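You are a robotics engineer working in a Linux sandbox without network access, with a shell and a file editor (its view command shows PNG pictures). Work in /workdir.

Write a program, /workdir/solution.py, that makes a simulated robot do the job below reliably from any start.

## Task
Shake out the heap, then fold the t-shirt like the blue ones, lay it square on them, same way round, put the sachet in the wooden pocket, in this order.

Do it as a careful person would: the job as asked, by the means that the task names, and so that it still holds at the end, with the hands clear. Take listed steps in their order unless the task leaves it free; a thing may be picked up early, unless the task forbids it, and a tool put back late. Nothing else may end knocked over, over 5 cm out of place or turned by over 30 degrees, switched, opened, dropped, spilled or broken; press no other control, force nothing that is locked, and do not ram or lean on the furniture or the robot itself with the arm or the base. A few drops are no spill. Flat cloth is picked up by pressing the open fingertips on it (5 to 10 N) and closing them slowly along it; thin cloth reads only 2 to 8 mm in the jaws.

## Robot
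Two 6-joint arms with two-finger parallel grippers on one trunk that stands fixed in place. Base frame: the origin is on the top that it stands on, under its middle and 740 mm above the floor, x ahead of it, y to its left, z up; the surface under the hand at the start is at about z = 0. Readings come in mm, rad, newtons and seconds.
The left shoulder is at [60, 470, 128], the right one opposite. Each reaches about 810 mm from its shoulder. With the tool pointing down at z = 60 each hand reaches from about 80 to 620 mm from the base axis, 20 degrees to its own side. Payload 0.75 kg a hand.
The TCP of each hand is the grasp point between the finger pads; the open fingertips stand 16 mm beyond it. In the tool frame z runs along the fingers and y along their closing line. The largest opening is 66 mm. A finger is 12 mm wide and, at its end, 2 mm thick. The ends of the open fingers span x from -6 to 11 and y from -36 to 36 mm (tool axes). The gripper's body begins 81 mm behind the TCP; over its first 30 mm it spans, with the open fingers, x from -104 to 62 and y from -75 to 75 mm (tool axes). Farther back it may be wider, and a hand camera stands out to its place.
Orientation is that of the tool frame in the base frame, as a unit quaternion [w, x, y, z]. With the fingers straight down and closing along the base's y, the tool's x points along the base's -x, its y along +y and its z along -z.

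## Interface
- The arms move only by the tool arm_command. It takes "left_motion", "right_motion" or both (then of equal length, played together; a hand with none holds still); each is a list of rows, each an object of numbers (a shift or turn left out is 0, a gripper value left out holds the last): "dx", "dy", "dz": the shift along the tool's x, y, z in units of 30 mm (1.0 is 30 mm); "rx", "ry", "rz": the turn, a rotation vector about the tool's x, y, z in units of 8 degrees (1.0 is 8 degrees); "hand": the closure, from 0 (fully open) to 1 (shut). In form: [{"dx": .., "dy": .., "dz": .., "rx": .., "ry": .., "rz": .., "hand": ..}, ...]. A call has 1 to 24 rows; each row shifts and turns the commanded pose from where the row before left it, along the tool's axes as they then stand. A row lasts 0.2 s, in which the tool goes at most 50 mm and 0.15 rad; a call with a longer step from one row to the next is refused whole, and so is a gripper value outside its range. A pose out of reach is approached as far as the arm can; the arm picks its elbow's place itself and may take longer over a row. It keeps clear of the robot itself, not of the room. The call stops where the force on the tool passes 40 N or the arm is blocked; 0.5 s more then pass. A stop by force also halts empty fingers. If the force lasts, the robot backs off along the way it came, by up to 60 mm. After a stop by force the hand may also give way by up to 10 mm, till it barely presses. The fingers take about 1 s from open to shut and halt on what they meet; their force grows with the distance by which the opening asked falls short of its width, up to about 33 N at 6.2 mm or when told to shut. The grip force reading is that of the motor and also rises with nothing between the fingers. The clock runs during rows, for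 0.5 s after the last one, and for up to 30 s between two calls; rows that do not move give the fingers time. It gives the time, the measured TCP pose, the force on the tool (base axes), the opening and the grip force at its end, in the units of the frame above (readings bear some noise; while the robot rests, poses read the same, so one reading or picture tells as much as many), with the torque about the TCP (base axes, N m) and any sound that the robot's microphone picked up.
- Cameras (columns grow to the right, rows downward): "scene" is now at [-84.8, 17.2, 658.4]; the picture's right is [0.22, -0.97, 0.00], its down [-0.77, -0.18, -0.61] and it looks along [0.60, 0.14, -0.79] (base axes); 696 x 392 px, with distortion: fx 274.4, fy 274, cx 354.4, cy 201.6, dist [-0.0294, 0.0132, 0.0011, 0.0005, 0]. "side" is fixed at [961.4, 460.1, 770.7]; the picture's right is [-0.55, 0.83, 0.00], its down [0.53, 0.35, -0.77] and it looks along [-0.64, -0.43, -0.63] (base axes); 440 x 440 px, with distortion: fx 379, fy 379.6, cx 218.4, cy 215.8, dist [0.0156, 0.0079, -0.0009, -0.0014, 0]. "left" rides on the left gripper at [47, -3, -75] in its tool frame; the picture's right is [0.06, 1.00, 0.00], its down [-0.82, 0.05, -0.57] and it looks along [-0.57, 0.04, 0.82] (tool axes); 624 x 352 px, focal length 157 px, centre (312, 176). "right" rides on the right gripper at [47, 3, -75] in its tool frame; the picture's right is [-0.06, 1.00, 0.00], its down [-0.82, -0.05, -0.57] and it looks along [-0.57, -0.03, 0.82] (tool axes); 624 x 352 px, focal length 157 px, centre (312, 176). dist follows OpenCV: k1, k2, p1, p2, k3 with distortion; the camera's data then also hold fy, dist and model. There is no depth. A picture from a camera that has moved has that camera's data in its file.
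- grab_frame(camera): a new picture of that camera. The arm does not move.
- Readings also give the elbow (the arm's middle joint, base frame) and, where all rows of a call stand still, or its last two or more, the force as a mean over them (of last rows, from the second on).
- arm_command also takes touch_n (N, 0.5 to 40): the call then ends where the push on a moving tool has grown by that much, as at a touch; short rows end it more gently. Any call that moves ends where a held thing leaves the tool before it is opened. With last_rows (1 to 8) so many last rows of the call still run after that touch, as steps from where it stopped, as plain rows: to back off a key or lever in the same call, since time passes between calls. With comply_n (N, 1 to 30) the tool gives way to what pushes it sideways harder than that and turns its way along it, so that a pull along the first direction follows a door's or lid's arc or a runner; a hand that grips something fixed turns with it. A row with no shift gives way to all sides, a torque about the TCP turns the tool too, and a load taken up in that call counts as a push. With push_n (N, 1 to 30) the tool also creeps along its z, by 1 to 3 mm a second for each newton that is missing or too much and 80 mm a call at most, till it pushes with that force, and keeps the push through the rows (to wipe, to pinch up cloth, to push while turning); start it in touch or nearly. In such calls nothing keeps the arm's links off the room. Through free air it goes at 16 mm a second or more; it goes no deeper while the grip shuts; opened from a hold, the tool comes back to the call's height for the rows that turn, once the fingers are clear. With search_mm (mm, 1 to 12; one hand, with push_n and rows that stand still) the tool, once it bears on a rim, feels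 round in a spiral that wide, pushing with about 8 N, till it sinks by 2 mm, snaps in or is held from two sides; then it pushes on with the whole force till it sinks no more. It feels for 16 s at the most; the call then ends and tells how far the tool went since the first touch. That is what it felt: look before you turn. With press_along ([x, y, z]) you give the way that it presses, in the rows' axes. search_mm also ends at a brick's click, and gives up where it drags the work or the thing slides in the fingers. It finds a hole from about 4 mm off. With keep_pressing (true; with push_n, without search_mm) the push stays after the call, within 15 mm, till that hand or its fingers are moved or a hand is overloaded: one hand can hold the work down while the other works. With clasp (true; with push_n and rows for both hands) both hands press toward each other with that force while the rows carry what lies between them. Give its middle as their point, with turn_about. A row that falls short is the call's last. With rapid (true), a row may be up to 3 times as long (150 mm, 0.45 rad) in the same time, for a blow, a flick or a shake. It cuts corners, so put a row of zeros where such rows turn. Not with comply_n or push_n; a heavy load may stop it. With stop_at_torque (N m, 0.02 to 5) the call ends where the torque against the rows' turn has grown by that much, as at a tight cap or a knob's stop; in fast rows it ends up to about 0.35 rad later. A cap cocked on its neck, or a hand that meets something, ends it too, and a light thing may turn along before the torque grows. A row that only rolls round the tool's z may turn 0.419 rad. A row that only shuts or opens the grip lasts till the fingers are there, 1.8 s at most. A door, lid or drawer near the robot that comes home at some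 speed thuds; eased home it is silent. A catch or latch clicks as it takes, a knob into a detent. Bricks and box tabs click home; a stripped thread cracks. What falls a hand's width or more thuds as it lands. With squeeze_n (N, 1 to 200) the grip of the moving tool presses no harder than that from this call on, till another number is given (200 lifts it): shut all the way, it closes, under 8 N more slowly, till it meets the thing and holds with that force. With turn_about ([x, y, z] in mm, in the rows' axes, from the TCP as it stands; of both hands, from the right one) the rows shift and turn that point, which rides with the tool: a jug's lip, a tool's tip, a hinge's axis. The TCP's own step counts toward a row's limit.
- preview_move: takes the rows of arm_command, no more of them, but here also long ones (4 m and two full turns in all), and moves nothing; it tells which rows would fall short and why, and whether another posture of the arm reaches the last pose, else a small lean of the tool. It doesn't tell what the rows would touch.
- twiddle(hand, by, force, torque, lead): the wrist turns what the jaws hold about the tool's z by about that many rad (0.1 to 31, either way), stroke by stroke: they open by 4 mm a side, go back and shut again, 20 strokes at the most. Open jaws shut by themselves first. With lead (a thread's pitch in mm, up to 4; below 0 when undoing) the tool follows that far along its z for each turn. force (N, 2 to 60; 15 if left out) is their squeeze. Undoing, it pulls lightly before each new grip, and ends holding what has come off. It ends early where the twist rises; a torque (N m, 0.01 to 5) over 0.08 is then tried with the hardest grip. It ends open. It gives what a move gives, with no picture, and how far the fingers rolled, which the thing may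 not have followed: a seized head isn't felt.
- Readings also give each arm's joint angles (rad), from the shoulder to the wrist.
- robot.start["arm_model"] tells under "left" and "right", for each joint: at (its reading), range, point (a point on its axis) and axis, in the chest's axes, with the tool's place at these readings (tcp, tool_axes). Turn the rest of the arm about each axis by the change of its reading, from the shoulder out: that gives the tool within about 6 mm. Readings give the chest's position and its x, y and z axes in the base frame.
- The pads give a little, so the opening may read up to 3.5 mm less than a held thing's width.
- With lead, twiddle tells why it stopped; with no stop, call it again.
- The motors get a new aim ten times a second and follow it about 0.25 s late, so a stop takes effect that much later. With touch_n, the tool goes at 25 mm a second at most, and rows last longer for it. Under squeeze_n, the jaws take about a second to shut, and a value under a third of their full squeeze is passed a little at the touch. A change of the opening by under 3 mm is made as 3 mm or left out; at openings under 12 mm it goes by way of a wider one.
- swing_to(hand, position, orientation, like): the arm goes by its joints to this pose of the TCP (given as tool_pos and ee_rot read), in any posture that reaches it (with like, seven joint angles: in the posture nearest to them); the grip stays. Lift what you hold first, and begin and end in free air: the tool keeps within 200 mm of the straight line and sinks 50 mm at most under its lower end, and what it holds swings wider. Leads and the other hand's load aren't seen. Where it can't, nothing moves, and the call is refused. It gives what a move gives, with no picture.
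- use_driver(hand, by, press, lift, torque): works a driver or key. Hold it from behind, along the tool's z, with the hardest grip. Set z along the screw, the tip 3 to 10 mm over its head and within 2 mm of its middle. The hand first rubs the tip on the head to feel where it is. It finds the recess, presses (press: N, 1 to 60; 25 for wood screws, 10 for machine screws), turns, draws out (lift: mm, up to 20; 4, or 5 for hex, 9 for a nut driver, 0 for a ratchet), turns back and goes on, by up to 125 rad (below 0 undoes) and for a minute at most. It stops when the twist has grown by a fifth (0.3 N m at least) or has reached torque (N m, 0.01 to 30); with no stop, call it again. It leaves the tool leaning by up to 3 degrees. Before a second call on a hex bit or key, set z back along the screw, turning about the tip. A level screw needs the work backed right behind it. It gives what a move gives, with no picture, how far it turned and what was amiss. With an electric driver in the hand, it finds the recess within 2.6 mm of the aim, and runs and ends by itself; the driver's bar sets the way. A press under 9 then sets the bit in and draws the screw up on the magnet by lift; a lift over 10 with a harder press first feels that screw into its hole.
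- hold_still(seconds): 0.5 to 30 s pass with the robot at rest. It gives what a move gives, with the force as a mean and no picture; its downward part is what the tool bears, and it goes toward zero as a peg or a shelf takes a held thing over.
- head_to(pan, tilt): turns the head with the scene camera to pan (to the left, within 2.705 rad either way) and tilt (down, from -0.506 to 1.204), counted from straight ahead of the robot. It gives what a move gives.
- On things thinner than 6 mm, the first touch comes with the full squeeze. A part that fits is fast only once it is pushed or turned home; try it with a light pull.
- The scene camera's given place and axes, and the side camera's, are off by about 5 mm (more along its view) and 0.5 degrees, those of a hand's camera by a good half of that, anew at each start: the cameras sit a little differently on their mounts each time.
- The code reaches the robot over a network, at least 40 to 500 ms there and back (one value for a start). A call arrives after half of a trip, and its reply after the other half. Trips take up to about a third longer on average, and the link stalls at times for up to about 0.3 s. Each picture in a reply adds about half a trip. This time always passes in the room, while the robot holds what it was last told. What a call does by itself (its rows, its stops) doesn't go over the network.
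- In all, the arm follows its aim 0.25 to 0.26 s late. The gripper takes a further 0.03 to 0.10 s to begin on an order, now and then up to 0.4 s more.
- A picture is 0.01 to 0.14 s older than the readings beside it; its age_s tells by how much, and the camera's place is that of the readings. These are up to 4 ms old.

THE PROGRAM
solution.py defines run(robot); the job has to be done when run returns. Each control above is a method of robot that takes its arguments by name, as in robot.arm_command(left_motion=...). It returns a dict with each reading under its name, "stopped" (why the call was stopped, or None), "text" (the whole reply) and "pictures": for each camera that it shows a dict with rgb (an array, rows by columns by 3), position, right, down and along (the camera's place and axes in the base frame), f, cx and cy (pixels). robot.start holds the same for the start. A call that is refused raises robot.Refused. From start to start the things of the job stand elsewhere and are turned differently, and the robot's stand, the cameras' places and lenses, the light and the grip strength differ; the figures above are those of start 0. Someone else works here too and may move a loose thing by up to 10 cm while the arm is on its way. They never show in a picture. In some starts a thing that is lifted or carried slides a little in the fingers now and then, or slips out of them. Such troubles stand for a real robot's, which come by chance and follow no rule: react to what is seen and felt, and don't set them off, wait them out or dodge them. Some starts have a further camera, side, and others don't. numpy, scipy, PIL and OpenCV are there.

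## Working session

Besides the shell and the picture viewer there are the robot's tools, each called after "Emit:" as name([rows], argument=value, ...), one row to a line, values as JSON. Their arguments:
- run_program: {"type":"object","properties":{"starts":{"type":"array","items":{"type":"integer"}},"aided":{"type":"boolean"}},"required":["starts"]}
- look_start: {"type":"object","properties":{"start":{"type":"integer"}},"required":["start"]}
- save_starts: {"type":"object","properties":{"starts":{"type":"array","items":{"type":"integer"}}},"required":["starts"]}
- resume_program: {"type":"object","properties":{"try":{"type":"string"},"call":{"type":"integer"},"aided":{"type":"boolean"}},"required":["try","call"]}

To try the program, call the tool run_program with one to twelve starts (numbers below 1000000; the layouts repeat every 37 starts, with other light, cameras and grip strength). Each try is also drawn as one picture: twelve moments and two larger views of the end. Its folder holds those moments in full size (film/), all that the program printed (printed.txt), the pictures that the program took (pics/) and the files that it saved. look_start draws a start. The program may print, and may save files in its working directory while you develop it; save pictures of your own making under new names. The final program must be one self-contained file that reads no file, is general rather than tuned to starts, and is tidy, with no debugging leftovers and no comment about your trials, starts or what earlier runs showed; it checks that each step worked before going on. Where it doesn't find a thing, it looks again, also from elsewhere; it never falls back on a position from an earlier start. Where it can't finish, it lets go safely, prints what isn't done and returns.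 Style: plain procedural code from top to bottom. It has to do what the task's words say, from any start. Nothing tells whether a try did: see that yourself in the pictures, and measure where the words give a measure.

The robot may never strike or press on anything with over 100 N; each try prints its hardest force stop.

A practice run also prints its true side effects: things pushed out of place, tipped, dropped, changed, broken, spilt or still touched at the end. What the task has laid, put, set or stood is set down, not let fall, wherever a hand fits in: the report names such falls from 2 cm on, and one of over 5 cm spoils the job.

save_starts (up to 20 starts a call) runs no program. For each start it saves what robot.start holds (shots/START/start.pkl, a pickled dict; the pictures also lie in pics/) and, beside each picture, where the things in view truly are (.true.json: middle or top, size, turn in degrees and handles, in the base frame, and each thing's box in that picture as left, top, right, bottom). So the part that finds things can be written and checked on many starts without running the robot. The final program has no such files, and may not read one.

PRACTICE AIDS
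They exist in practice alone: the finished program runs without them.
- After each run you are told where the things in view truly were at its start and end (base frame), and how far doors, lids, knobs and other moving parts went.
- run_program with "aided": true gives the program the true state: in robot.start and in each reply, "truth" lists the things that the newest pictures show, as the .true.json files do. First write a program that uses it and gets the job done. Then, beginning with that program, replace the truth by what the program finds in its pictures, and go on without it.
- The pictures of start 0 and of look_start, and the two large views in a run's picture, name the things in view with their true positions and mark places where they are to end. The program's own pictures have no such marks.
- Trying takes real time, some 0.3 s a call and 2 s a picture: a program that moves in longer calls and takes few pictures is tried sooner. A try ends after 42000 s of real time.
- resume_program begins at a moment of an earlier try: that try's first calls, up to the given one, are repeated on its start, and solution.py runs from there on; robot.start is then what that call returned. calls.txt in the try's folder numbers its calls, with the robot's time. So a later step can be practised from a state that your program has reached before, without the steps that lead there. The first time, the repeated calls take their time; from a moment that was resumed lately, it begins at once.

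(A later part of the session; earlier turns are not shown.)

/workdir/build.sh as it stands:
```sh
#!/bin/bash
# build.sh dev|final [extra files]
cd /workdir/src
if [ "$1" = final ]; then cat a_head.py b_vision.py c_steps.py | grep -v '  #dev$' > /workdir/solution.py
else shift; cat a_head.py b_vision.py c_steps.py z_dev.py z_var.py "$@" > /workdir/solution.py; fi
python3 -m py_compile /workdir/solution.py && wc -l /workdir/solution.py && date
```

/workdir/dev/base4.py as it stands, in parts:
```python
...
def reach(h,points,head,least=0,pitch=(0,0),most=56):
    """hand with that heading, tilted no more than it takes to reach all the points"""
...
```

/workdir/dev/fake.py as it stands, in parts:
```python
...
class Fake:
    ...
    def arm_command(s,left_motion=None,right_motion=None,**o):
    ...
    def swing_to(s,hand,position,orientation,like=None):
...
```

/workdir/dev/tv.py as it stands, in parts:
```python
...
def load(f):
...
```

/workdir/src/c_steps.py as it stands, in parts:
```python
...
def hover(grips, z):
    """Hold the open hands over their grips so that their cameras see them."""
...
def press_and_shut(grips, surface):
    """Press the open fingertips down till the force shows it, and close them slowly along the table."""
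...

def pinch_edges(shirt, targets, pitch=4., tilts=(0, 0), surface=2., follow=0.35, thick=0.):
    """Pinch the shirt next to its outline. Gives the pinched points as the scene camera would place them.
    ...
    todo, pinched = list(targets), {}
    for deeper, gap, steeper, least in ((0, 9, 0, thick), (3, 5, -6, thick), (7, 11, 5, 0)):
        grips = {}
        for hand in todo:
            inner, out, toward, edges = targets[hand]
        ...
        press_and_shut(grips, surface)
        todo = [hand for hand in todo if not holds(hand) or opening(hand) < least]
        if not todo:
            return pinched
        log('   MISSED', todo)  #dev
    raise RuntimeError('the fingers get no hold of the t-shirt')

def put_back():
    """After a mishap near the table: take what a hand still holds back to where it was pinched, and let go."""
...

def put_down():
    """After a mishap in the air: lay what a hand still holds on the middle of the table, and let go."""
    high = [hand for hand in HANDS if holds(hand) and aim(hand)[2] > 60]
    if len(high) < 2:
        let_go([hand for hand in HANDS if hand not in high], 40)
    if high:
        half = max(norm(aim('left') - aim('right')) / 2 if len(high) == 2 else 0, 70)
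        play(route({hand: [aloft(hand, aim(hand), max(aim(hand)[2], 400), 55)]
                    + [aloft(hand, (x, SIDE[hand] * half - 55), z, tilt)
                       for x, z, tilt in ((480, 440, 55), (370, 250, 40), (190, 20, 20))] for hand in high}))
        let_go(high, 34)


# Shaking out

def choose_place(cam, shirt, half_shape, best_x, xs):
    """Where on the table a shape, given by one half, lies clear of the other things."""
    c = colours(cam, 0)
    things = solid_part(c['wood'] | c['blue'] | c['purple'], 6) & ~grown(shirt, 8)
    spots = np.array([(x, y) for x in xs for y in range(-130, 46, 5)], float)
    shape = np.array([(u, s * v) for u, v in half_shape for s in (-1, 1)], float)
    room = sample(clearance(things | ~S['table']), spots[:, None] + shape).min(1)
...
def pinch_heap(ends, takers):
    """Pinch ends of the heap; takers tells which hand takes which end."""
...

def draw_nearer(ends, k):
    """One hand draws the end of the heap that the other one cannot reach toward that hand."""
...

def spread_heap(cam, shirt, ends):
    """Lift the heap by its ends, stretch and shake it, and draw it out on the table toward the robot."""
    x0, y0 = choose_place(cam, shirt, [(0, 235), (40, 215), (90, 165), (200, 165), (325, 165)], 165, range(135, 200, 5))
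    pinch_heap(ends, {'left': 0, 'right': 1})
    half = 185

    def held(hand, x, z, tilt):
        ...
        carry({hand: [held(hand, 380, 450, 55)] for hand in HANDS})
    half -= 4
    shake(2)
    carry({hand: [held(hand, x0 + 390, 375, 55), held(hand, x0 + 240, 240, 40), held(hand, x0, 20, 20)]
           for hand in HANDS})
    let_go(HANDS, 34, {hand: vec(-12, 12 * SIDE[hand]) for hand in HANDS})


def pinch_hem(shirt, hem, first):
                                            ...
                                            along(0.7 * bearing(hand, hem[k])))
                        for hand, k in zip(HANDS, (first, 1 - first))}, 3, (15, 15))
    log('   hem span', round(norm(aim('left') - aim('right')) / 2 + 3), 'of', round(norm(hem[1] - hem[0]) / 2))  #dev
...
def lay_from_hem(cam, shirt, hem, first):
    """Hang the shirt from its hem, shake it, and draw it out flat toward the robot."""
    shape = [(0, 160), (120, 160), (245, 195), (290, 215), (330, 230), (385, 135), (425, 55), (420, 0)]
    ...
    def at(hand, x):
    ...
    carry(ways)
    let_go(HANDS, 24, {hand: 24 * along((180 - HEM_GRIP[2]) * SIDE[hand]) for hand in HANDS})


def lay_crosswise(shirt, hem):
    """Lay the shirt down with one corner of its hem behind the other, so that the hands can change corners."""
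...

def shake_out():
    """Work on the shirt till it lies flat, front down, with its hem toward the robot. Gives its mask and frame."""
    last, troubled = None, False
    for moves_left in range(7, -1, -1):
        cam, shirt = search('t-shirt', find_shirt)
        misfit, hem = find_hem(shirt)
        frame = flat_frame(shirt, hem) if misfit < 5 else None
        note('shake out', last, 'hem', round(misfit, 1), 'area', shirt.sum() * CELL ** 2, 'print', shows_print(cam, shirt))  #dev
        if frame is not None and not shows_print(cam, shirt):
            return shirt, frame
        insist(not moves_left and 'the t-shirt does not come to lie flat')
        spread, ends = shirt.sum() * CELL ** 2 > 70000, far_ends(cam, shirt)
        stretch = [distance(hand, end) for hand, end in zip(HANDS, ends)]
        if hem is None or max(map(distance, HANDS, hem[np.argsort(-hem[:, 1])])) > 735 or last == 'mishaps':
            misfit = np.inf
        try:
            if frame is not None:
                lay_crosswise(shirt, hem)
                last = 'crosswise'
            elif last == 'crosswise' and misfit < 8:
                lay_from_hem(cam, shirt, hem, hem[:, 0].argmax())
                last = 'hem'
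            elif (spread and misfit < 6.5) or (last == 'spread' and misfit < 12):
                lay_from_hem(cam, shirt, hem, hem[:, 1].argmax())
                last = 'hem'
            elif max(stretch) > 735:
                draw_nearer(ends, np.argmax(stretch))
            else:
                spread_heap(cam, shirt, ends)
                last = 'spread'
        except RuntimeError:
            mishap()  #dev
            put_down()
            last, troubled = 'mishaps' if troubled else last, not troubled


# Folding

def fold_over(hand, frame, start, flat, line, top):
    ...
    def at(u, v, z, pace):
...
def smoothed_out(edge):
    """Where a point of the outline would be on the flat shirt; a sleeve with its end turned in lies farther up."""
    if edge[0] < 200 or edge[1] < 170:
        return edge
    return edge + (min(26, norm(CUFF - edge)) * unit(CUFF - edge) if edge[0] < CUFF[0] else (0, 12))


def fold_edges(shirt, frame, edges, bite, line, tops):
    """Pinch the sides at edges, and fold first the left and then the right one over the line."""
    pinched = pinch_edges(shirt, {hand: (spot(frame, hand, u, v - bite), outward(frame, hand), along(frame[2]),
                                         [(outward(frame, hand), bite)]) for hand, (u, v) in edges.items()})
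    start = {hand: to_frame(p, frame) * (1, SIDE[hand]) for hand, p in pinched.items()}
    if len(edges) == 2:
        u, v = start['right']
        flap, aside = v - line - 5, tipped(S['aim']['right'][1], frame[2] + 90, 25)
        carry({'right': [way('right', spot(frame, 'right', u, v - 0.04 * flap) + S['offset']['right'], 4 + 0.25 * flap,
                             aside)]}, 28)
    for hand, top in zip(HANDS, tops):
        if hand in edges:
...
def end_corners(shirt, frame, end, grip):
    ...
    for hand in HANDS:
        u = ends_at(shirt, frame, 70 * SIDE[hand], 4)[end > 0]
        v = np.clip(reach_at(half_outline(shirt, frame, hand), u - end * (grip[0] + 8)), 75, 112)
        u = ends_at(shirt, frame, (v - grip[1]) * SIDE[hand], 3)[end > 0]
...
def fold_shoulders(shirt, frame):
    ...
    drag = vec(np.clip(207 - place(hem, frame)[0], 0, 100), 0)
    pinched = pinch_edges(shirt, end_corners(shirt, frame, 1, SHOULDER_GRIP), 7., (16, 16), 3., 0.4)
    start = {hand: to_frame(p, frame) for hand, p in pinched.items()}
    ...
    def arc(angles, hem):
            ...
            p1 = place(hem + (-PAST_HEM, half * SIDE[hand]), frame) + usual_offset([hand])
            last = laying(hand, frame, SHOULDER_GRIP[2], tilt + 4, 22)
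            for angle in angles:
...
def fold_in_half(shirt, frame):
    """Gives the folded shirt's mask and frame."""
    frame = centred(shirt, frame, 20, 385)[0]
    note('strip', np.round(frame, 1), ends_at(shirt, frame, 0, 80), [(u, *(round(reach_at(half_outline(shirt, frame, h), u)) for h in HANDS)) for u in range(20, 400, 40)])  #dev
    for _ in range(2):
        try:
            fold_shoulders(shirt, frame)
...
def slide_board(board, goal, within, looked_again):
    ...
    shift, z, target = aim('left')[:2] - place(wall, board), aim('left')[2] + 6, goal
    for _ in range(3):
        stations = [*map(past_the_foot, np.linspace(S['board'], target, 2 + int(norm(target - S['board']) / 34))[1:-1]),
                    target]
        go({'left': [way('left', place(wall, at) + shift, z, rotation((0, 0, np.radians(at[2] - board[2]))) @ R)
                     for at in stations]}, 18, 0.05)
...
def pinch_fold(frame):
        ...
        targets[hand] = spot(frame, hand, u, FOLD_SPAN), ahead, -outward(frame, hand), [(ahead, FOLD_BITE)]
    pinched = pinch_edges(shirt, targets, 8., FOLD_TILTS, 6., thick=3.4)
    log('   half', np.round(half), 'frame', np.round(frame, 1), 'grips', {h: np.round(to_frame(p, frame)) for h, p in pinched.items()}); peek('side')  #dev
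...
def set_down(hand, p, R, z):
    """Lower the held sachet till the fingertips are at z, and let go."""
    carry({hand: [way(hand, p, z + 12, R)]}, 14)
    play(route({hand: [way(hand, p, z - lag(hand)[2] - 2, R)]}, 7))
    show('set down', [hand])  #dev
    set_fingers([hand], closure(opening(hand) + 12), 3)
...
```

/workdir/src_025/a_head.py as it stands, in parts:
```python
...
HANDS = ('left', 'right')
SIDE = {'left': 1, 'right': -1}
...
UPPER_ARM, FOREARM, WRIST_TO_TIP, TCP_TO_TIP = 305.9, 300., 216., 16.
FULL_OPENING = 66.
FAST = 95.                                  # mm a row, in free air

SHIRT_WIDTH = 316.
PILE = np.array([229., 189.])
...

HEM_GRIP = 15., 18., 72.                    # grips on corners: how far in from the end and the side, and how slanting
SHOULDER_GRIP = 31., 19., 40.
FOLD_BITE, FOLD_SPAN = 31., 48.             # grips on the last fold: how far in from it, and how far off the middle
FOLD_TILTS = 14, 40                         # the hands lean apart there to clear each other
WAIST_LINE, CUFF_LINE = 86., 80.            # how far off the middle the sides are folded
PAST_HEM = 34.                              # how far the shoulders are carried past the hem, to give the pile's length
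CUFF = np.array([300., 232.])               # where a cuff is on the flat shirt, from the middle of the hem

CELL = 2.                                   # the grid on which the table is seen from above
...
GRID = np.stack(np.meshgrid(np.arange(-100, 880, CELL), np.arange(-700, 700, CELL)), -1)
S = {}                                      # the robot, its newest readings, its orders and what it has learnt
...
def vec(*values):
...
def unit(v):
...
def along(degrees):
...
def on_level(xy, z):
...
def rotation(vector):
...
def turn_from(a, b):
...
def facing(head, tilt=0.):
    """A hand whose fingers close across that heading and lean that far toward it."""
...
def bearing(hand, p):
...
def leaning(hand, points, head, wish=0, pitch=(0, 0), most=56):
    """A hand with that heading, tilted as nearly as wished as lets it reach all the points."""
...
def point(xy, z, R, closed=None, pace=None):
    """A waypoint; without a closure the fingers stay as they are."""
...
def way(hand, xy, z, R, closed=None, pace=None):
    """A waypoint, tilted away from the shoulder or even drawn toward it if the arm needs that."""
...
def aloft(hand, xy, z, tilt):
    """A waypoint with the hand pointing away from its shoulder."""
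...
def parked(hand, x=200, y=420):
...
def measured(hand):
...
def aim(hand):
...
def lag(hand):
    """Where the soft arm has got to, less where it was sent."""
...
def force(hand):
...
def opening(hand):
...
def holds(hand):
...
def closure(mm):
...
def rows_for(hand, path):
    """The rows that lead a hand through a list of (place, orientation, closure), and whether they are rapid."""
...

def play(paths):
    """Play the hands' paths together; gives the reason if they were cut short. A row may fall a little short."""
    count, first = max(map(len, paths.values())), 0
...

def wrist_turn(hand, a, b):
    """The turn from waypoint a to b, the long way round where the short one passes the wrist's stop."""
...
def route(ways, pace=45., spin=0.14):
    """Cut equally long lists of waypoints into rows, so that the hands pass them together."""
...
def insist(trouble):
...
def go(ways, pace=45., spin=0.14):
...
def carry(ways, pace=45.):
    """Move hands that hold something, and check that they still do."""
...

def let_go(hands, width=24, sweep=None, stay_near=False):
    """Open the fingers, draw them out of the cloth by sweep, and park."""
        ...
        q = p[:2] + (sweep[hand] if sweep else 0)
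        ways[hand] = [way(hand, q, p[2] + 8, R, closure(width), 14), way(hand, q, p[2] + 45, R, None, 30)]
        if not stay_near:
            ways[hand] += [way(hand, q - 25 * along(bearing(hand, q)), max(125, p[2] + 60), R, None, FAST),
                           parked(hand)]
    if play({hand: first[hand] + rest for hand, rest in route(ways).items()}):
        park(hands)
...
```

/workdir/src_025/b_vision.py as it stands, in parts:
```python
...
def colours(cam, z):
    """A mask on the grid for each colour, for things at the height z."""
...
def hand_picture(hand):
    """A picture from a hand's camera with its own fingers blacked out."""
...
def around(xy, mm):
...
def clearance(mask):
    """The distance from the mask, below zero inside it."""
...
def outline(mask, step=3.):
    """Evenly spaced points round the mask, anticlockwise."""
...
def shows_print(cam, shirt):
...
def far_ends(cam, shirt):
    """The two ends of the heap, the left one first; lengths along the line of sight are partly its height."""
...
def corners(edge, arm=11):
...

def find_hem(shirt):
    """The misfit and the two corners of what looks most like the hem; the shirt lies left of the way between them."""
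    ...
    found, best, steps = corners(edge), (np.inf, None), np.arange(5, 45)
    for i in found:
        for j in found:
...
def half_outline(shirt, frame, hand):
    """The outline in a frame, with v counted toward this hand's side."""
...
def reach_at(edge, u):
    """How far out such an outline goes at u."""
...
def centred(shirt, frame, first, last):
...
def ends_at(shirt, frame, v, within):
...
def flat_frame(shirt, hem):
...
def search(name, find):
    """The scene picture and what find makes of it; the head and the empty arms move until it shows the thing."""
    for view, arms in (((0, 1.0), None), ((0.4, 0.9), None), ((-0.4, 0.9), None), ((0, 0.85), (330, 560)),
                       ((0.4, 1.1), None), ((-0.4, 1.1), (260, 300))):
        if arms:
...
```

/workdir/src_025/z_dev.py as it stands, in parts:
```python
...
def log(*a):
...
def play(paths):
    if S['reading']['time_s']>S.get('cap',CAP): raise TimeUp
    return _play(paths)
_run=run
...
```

View /workdir/view/a.png

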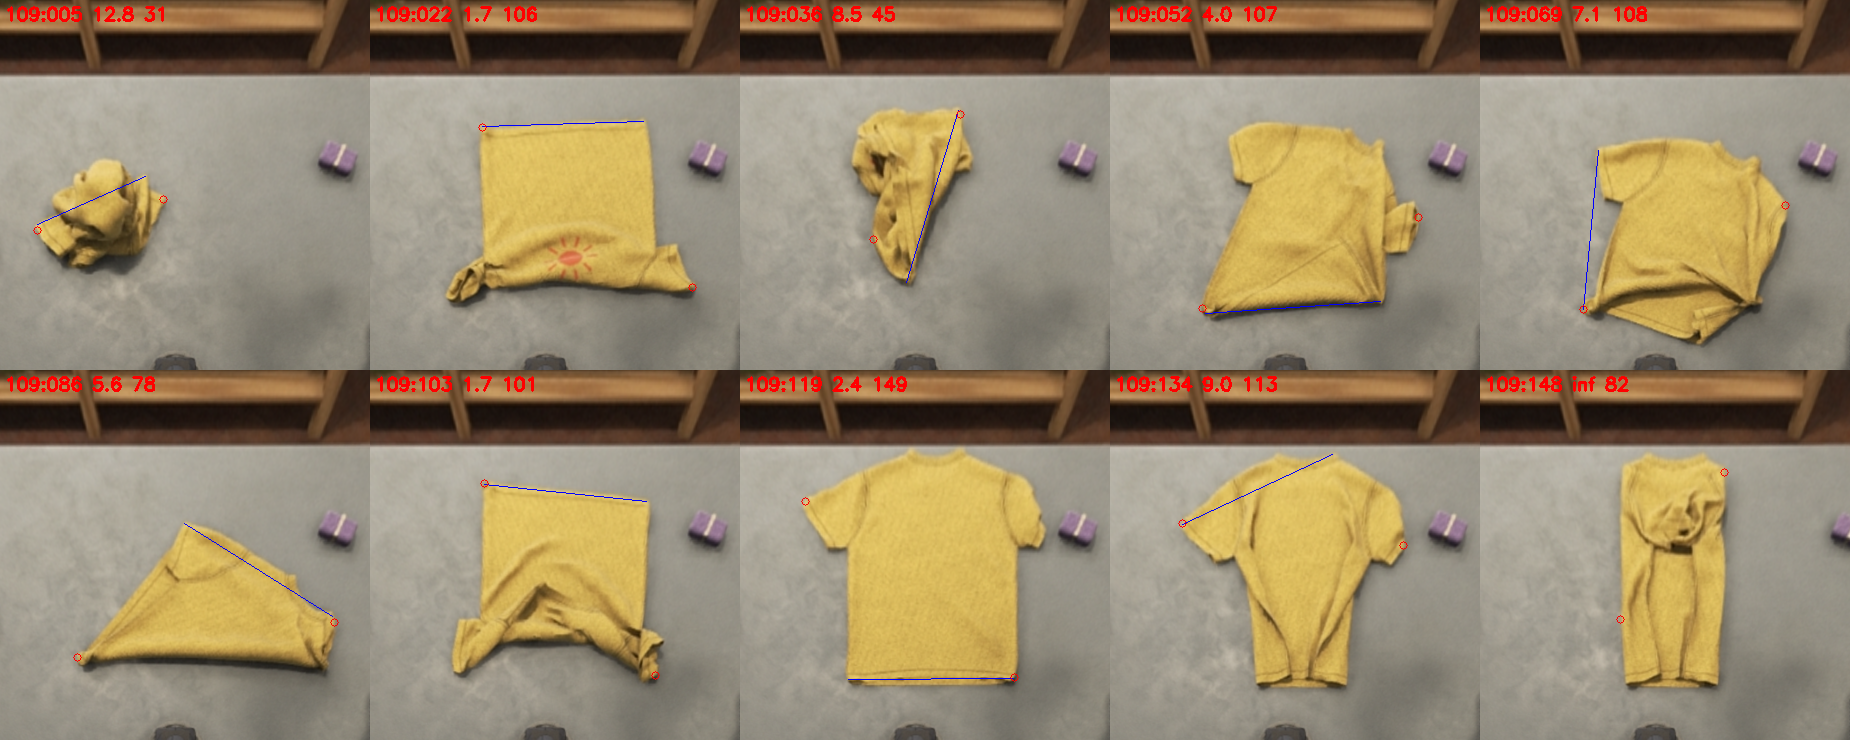

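View /workdir/view/m.png

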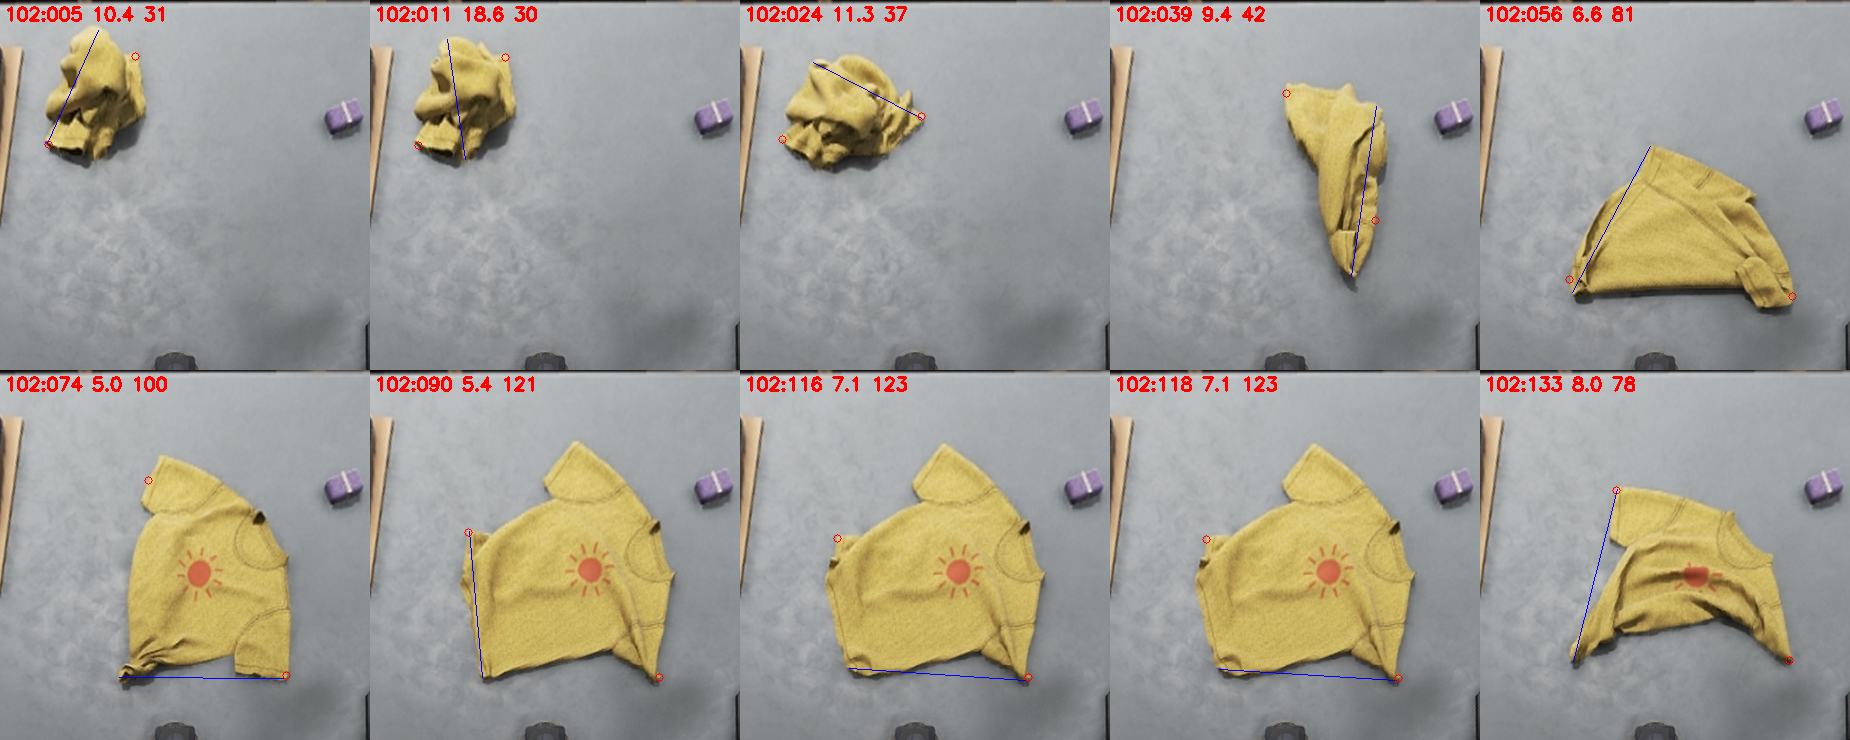

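```bash
cd /workdir; cat > src/x_short.py <<'E'


# ---- experiment
def _run(robot):
    S.update(robot=robot, reading=robot.start, view=None, board=None, home=None, squeeze=200, pinched={},
             told=dict.fromkeys(HANDS, 200), closed=dict.fromkeys(HANDS, 0.))
    S['aim'] = {hand: measured(hand) for hand in HANDS}
    def rep(tag):
        log(tag, S['reading']['time_s'], S['reading'].get('stopped'), [l[:330] for l in S['reading']['text'].splitlines() if not re.match(r'(left|right)_|chest|time_s|head', l)])
        for h in HANDS: log('    ', h, 'meas', np.round(measured(h)[0], 1), 'aim', np.round(aim(h), 1), 'turn', np.round(turn_from(S['aim'][h][1], measured(h)[1]), 3), 'F', force(h))
    def raw(ways, pace, **k):
        paths = route(ways, pace); call = {}
        for h, p in paths.items():
            call[h + '_motion'], rapid = rows_for(h, p)
            if rapid: call['rapid'] = True
        S['reading'] = robot.arm_command(**call, **k); return paths
    R = facing(0)
    raw({'left': [point((400, 300), 200, R)], 'right': [point((300, -300), 200, R)]}, 95); rep('A')
    paths = raw({'left': [point((760, 300), 200, R)], 'right': [point((390, -300), 200, R)]}, 45); rep('B')
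    log([np.round(p[0]) for p in paths['left']], [np.round(p[0]) for p in paths['right']])
    log('preview', robot.preview_move(left_motion=[{'dx': 0.}]))
    for h in HANDS: S['aim'][h] = measured(h)[0], R
    raw({h: [point(aim(h)[:2] - (120, 0), aim(h)[2], R)] for h in HANDS}, 45); rep('C')
    q = Rotation.from_matrix(R).as_quat()
    S['reading'] = robot.swing_to(hand='right', position=[300., -350., 116.], orientation=[float(q[3]), *map(float, q[:3])]); S['aim']['right'] = vec(300, -350, 100), R; rep('D')
    raw({'right': [point((300, -350), 30, R)]}, 40); rep('E')
    raw({'right': [point((300, -350), -30, R)]}, 3, touch_n=5); rep('F')
    S['aim']['right'] = measured('right')[0], R
    raw({'right': [point((300, -350), 80, R)]}, 40); rep('G')
E
./build.sh dev x_short.py; python3 - <<'E'
import json
for t in json.load(open('/workdir/shots/0/pics/000_scene.true.json')) if __import__('os').path.exists('/workdir/shots/0/pics/000_scene.true.json') else []:
    print(t if isinstance(t,str) else (t.get('name'),t.get('centre')))
E
```

```text
1513 /workdir/solution.py
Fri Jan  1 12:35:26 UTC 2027
time_s
things
```

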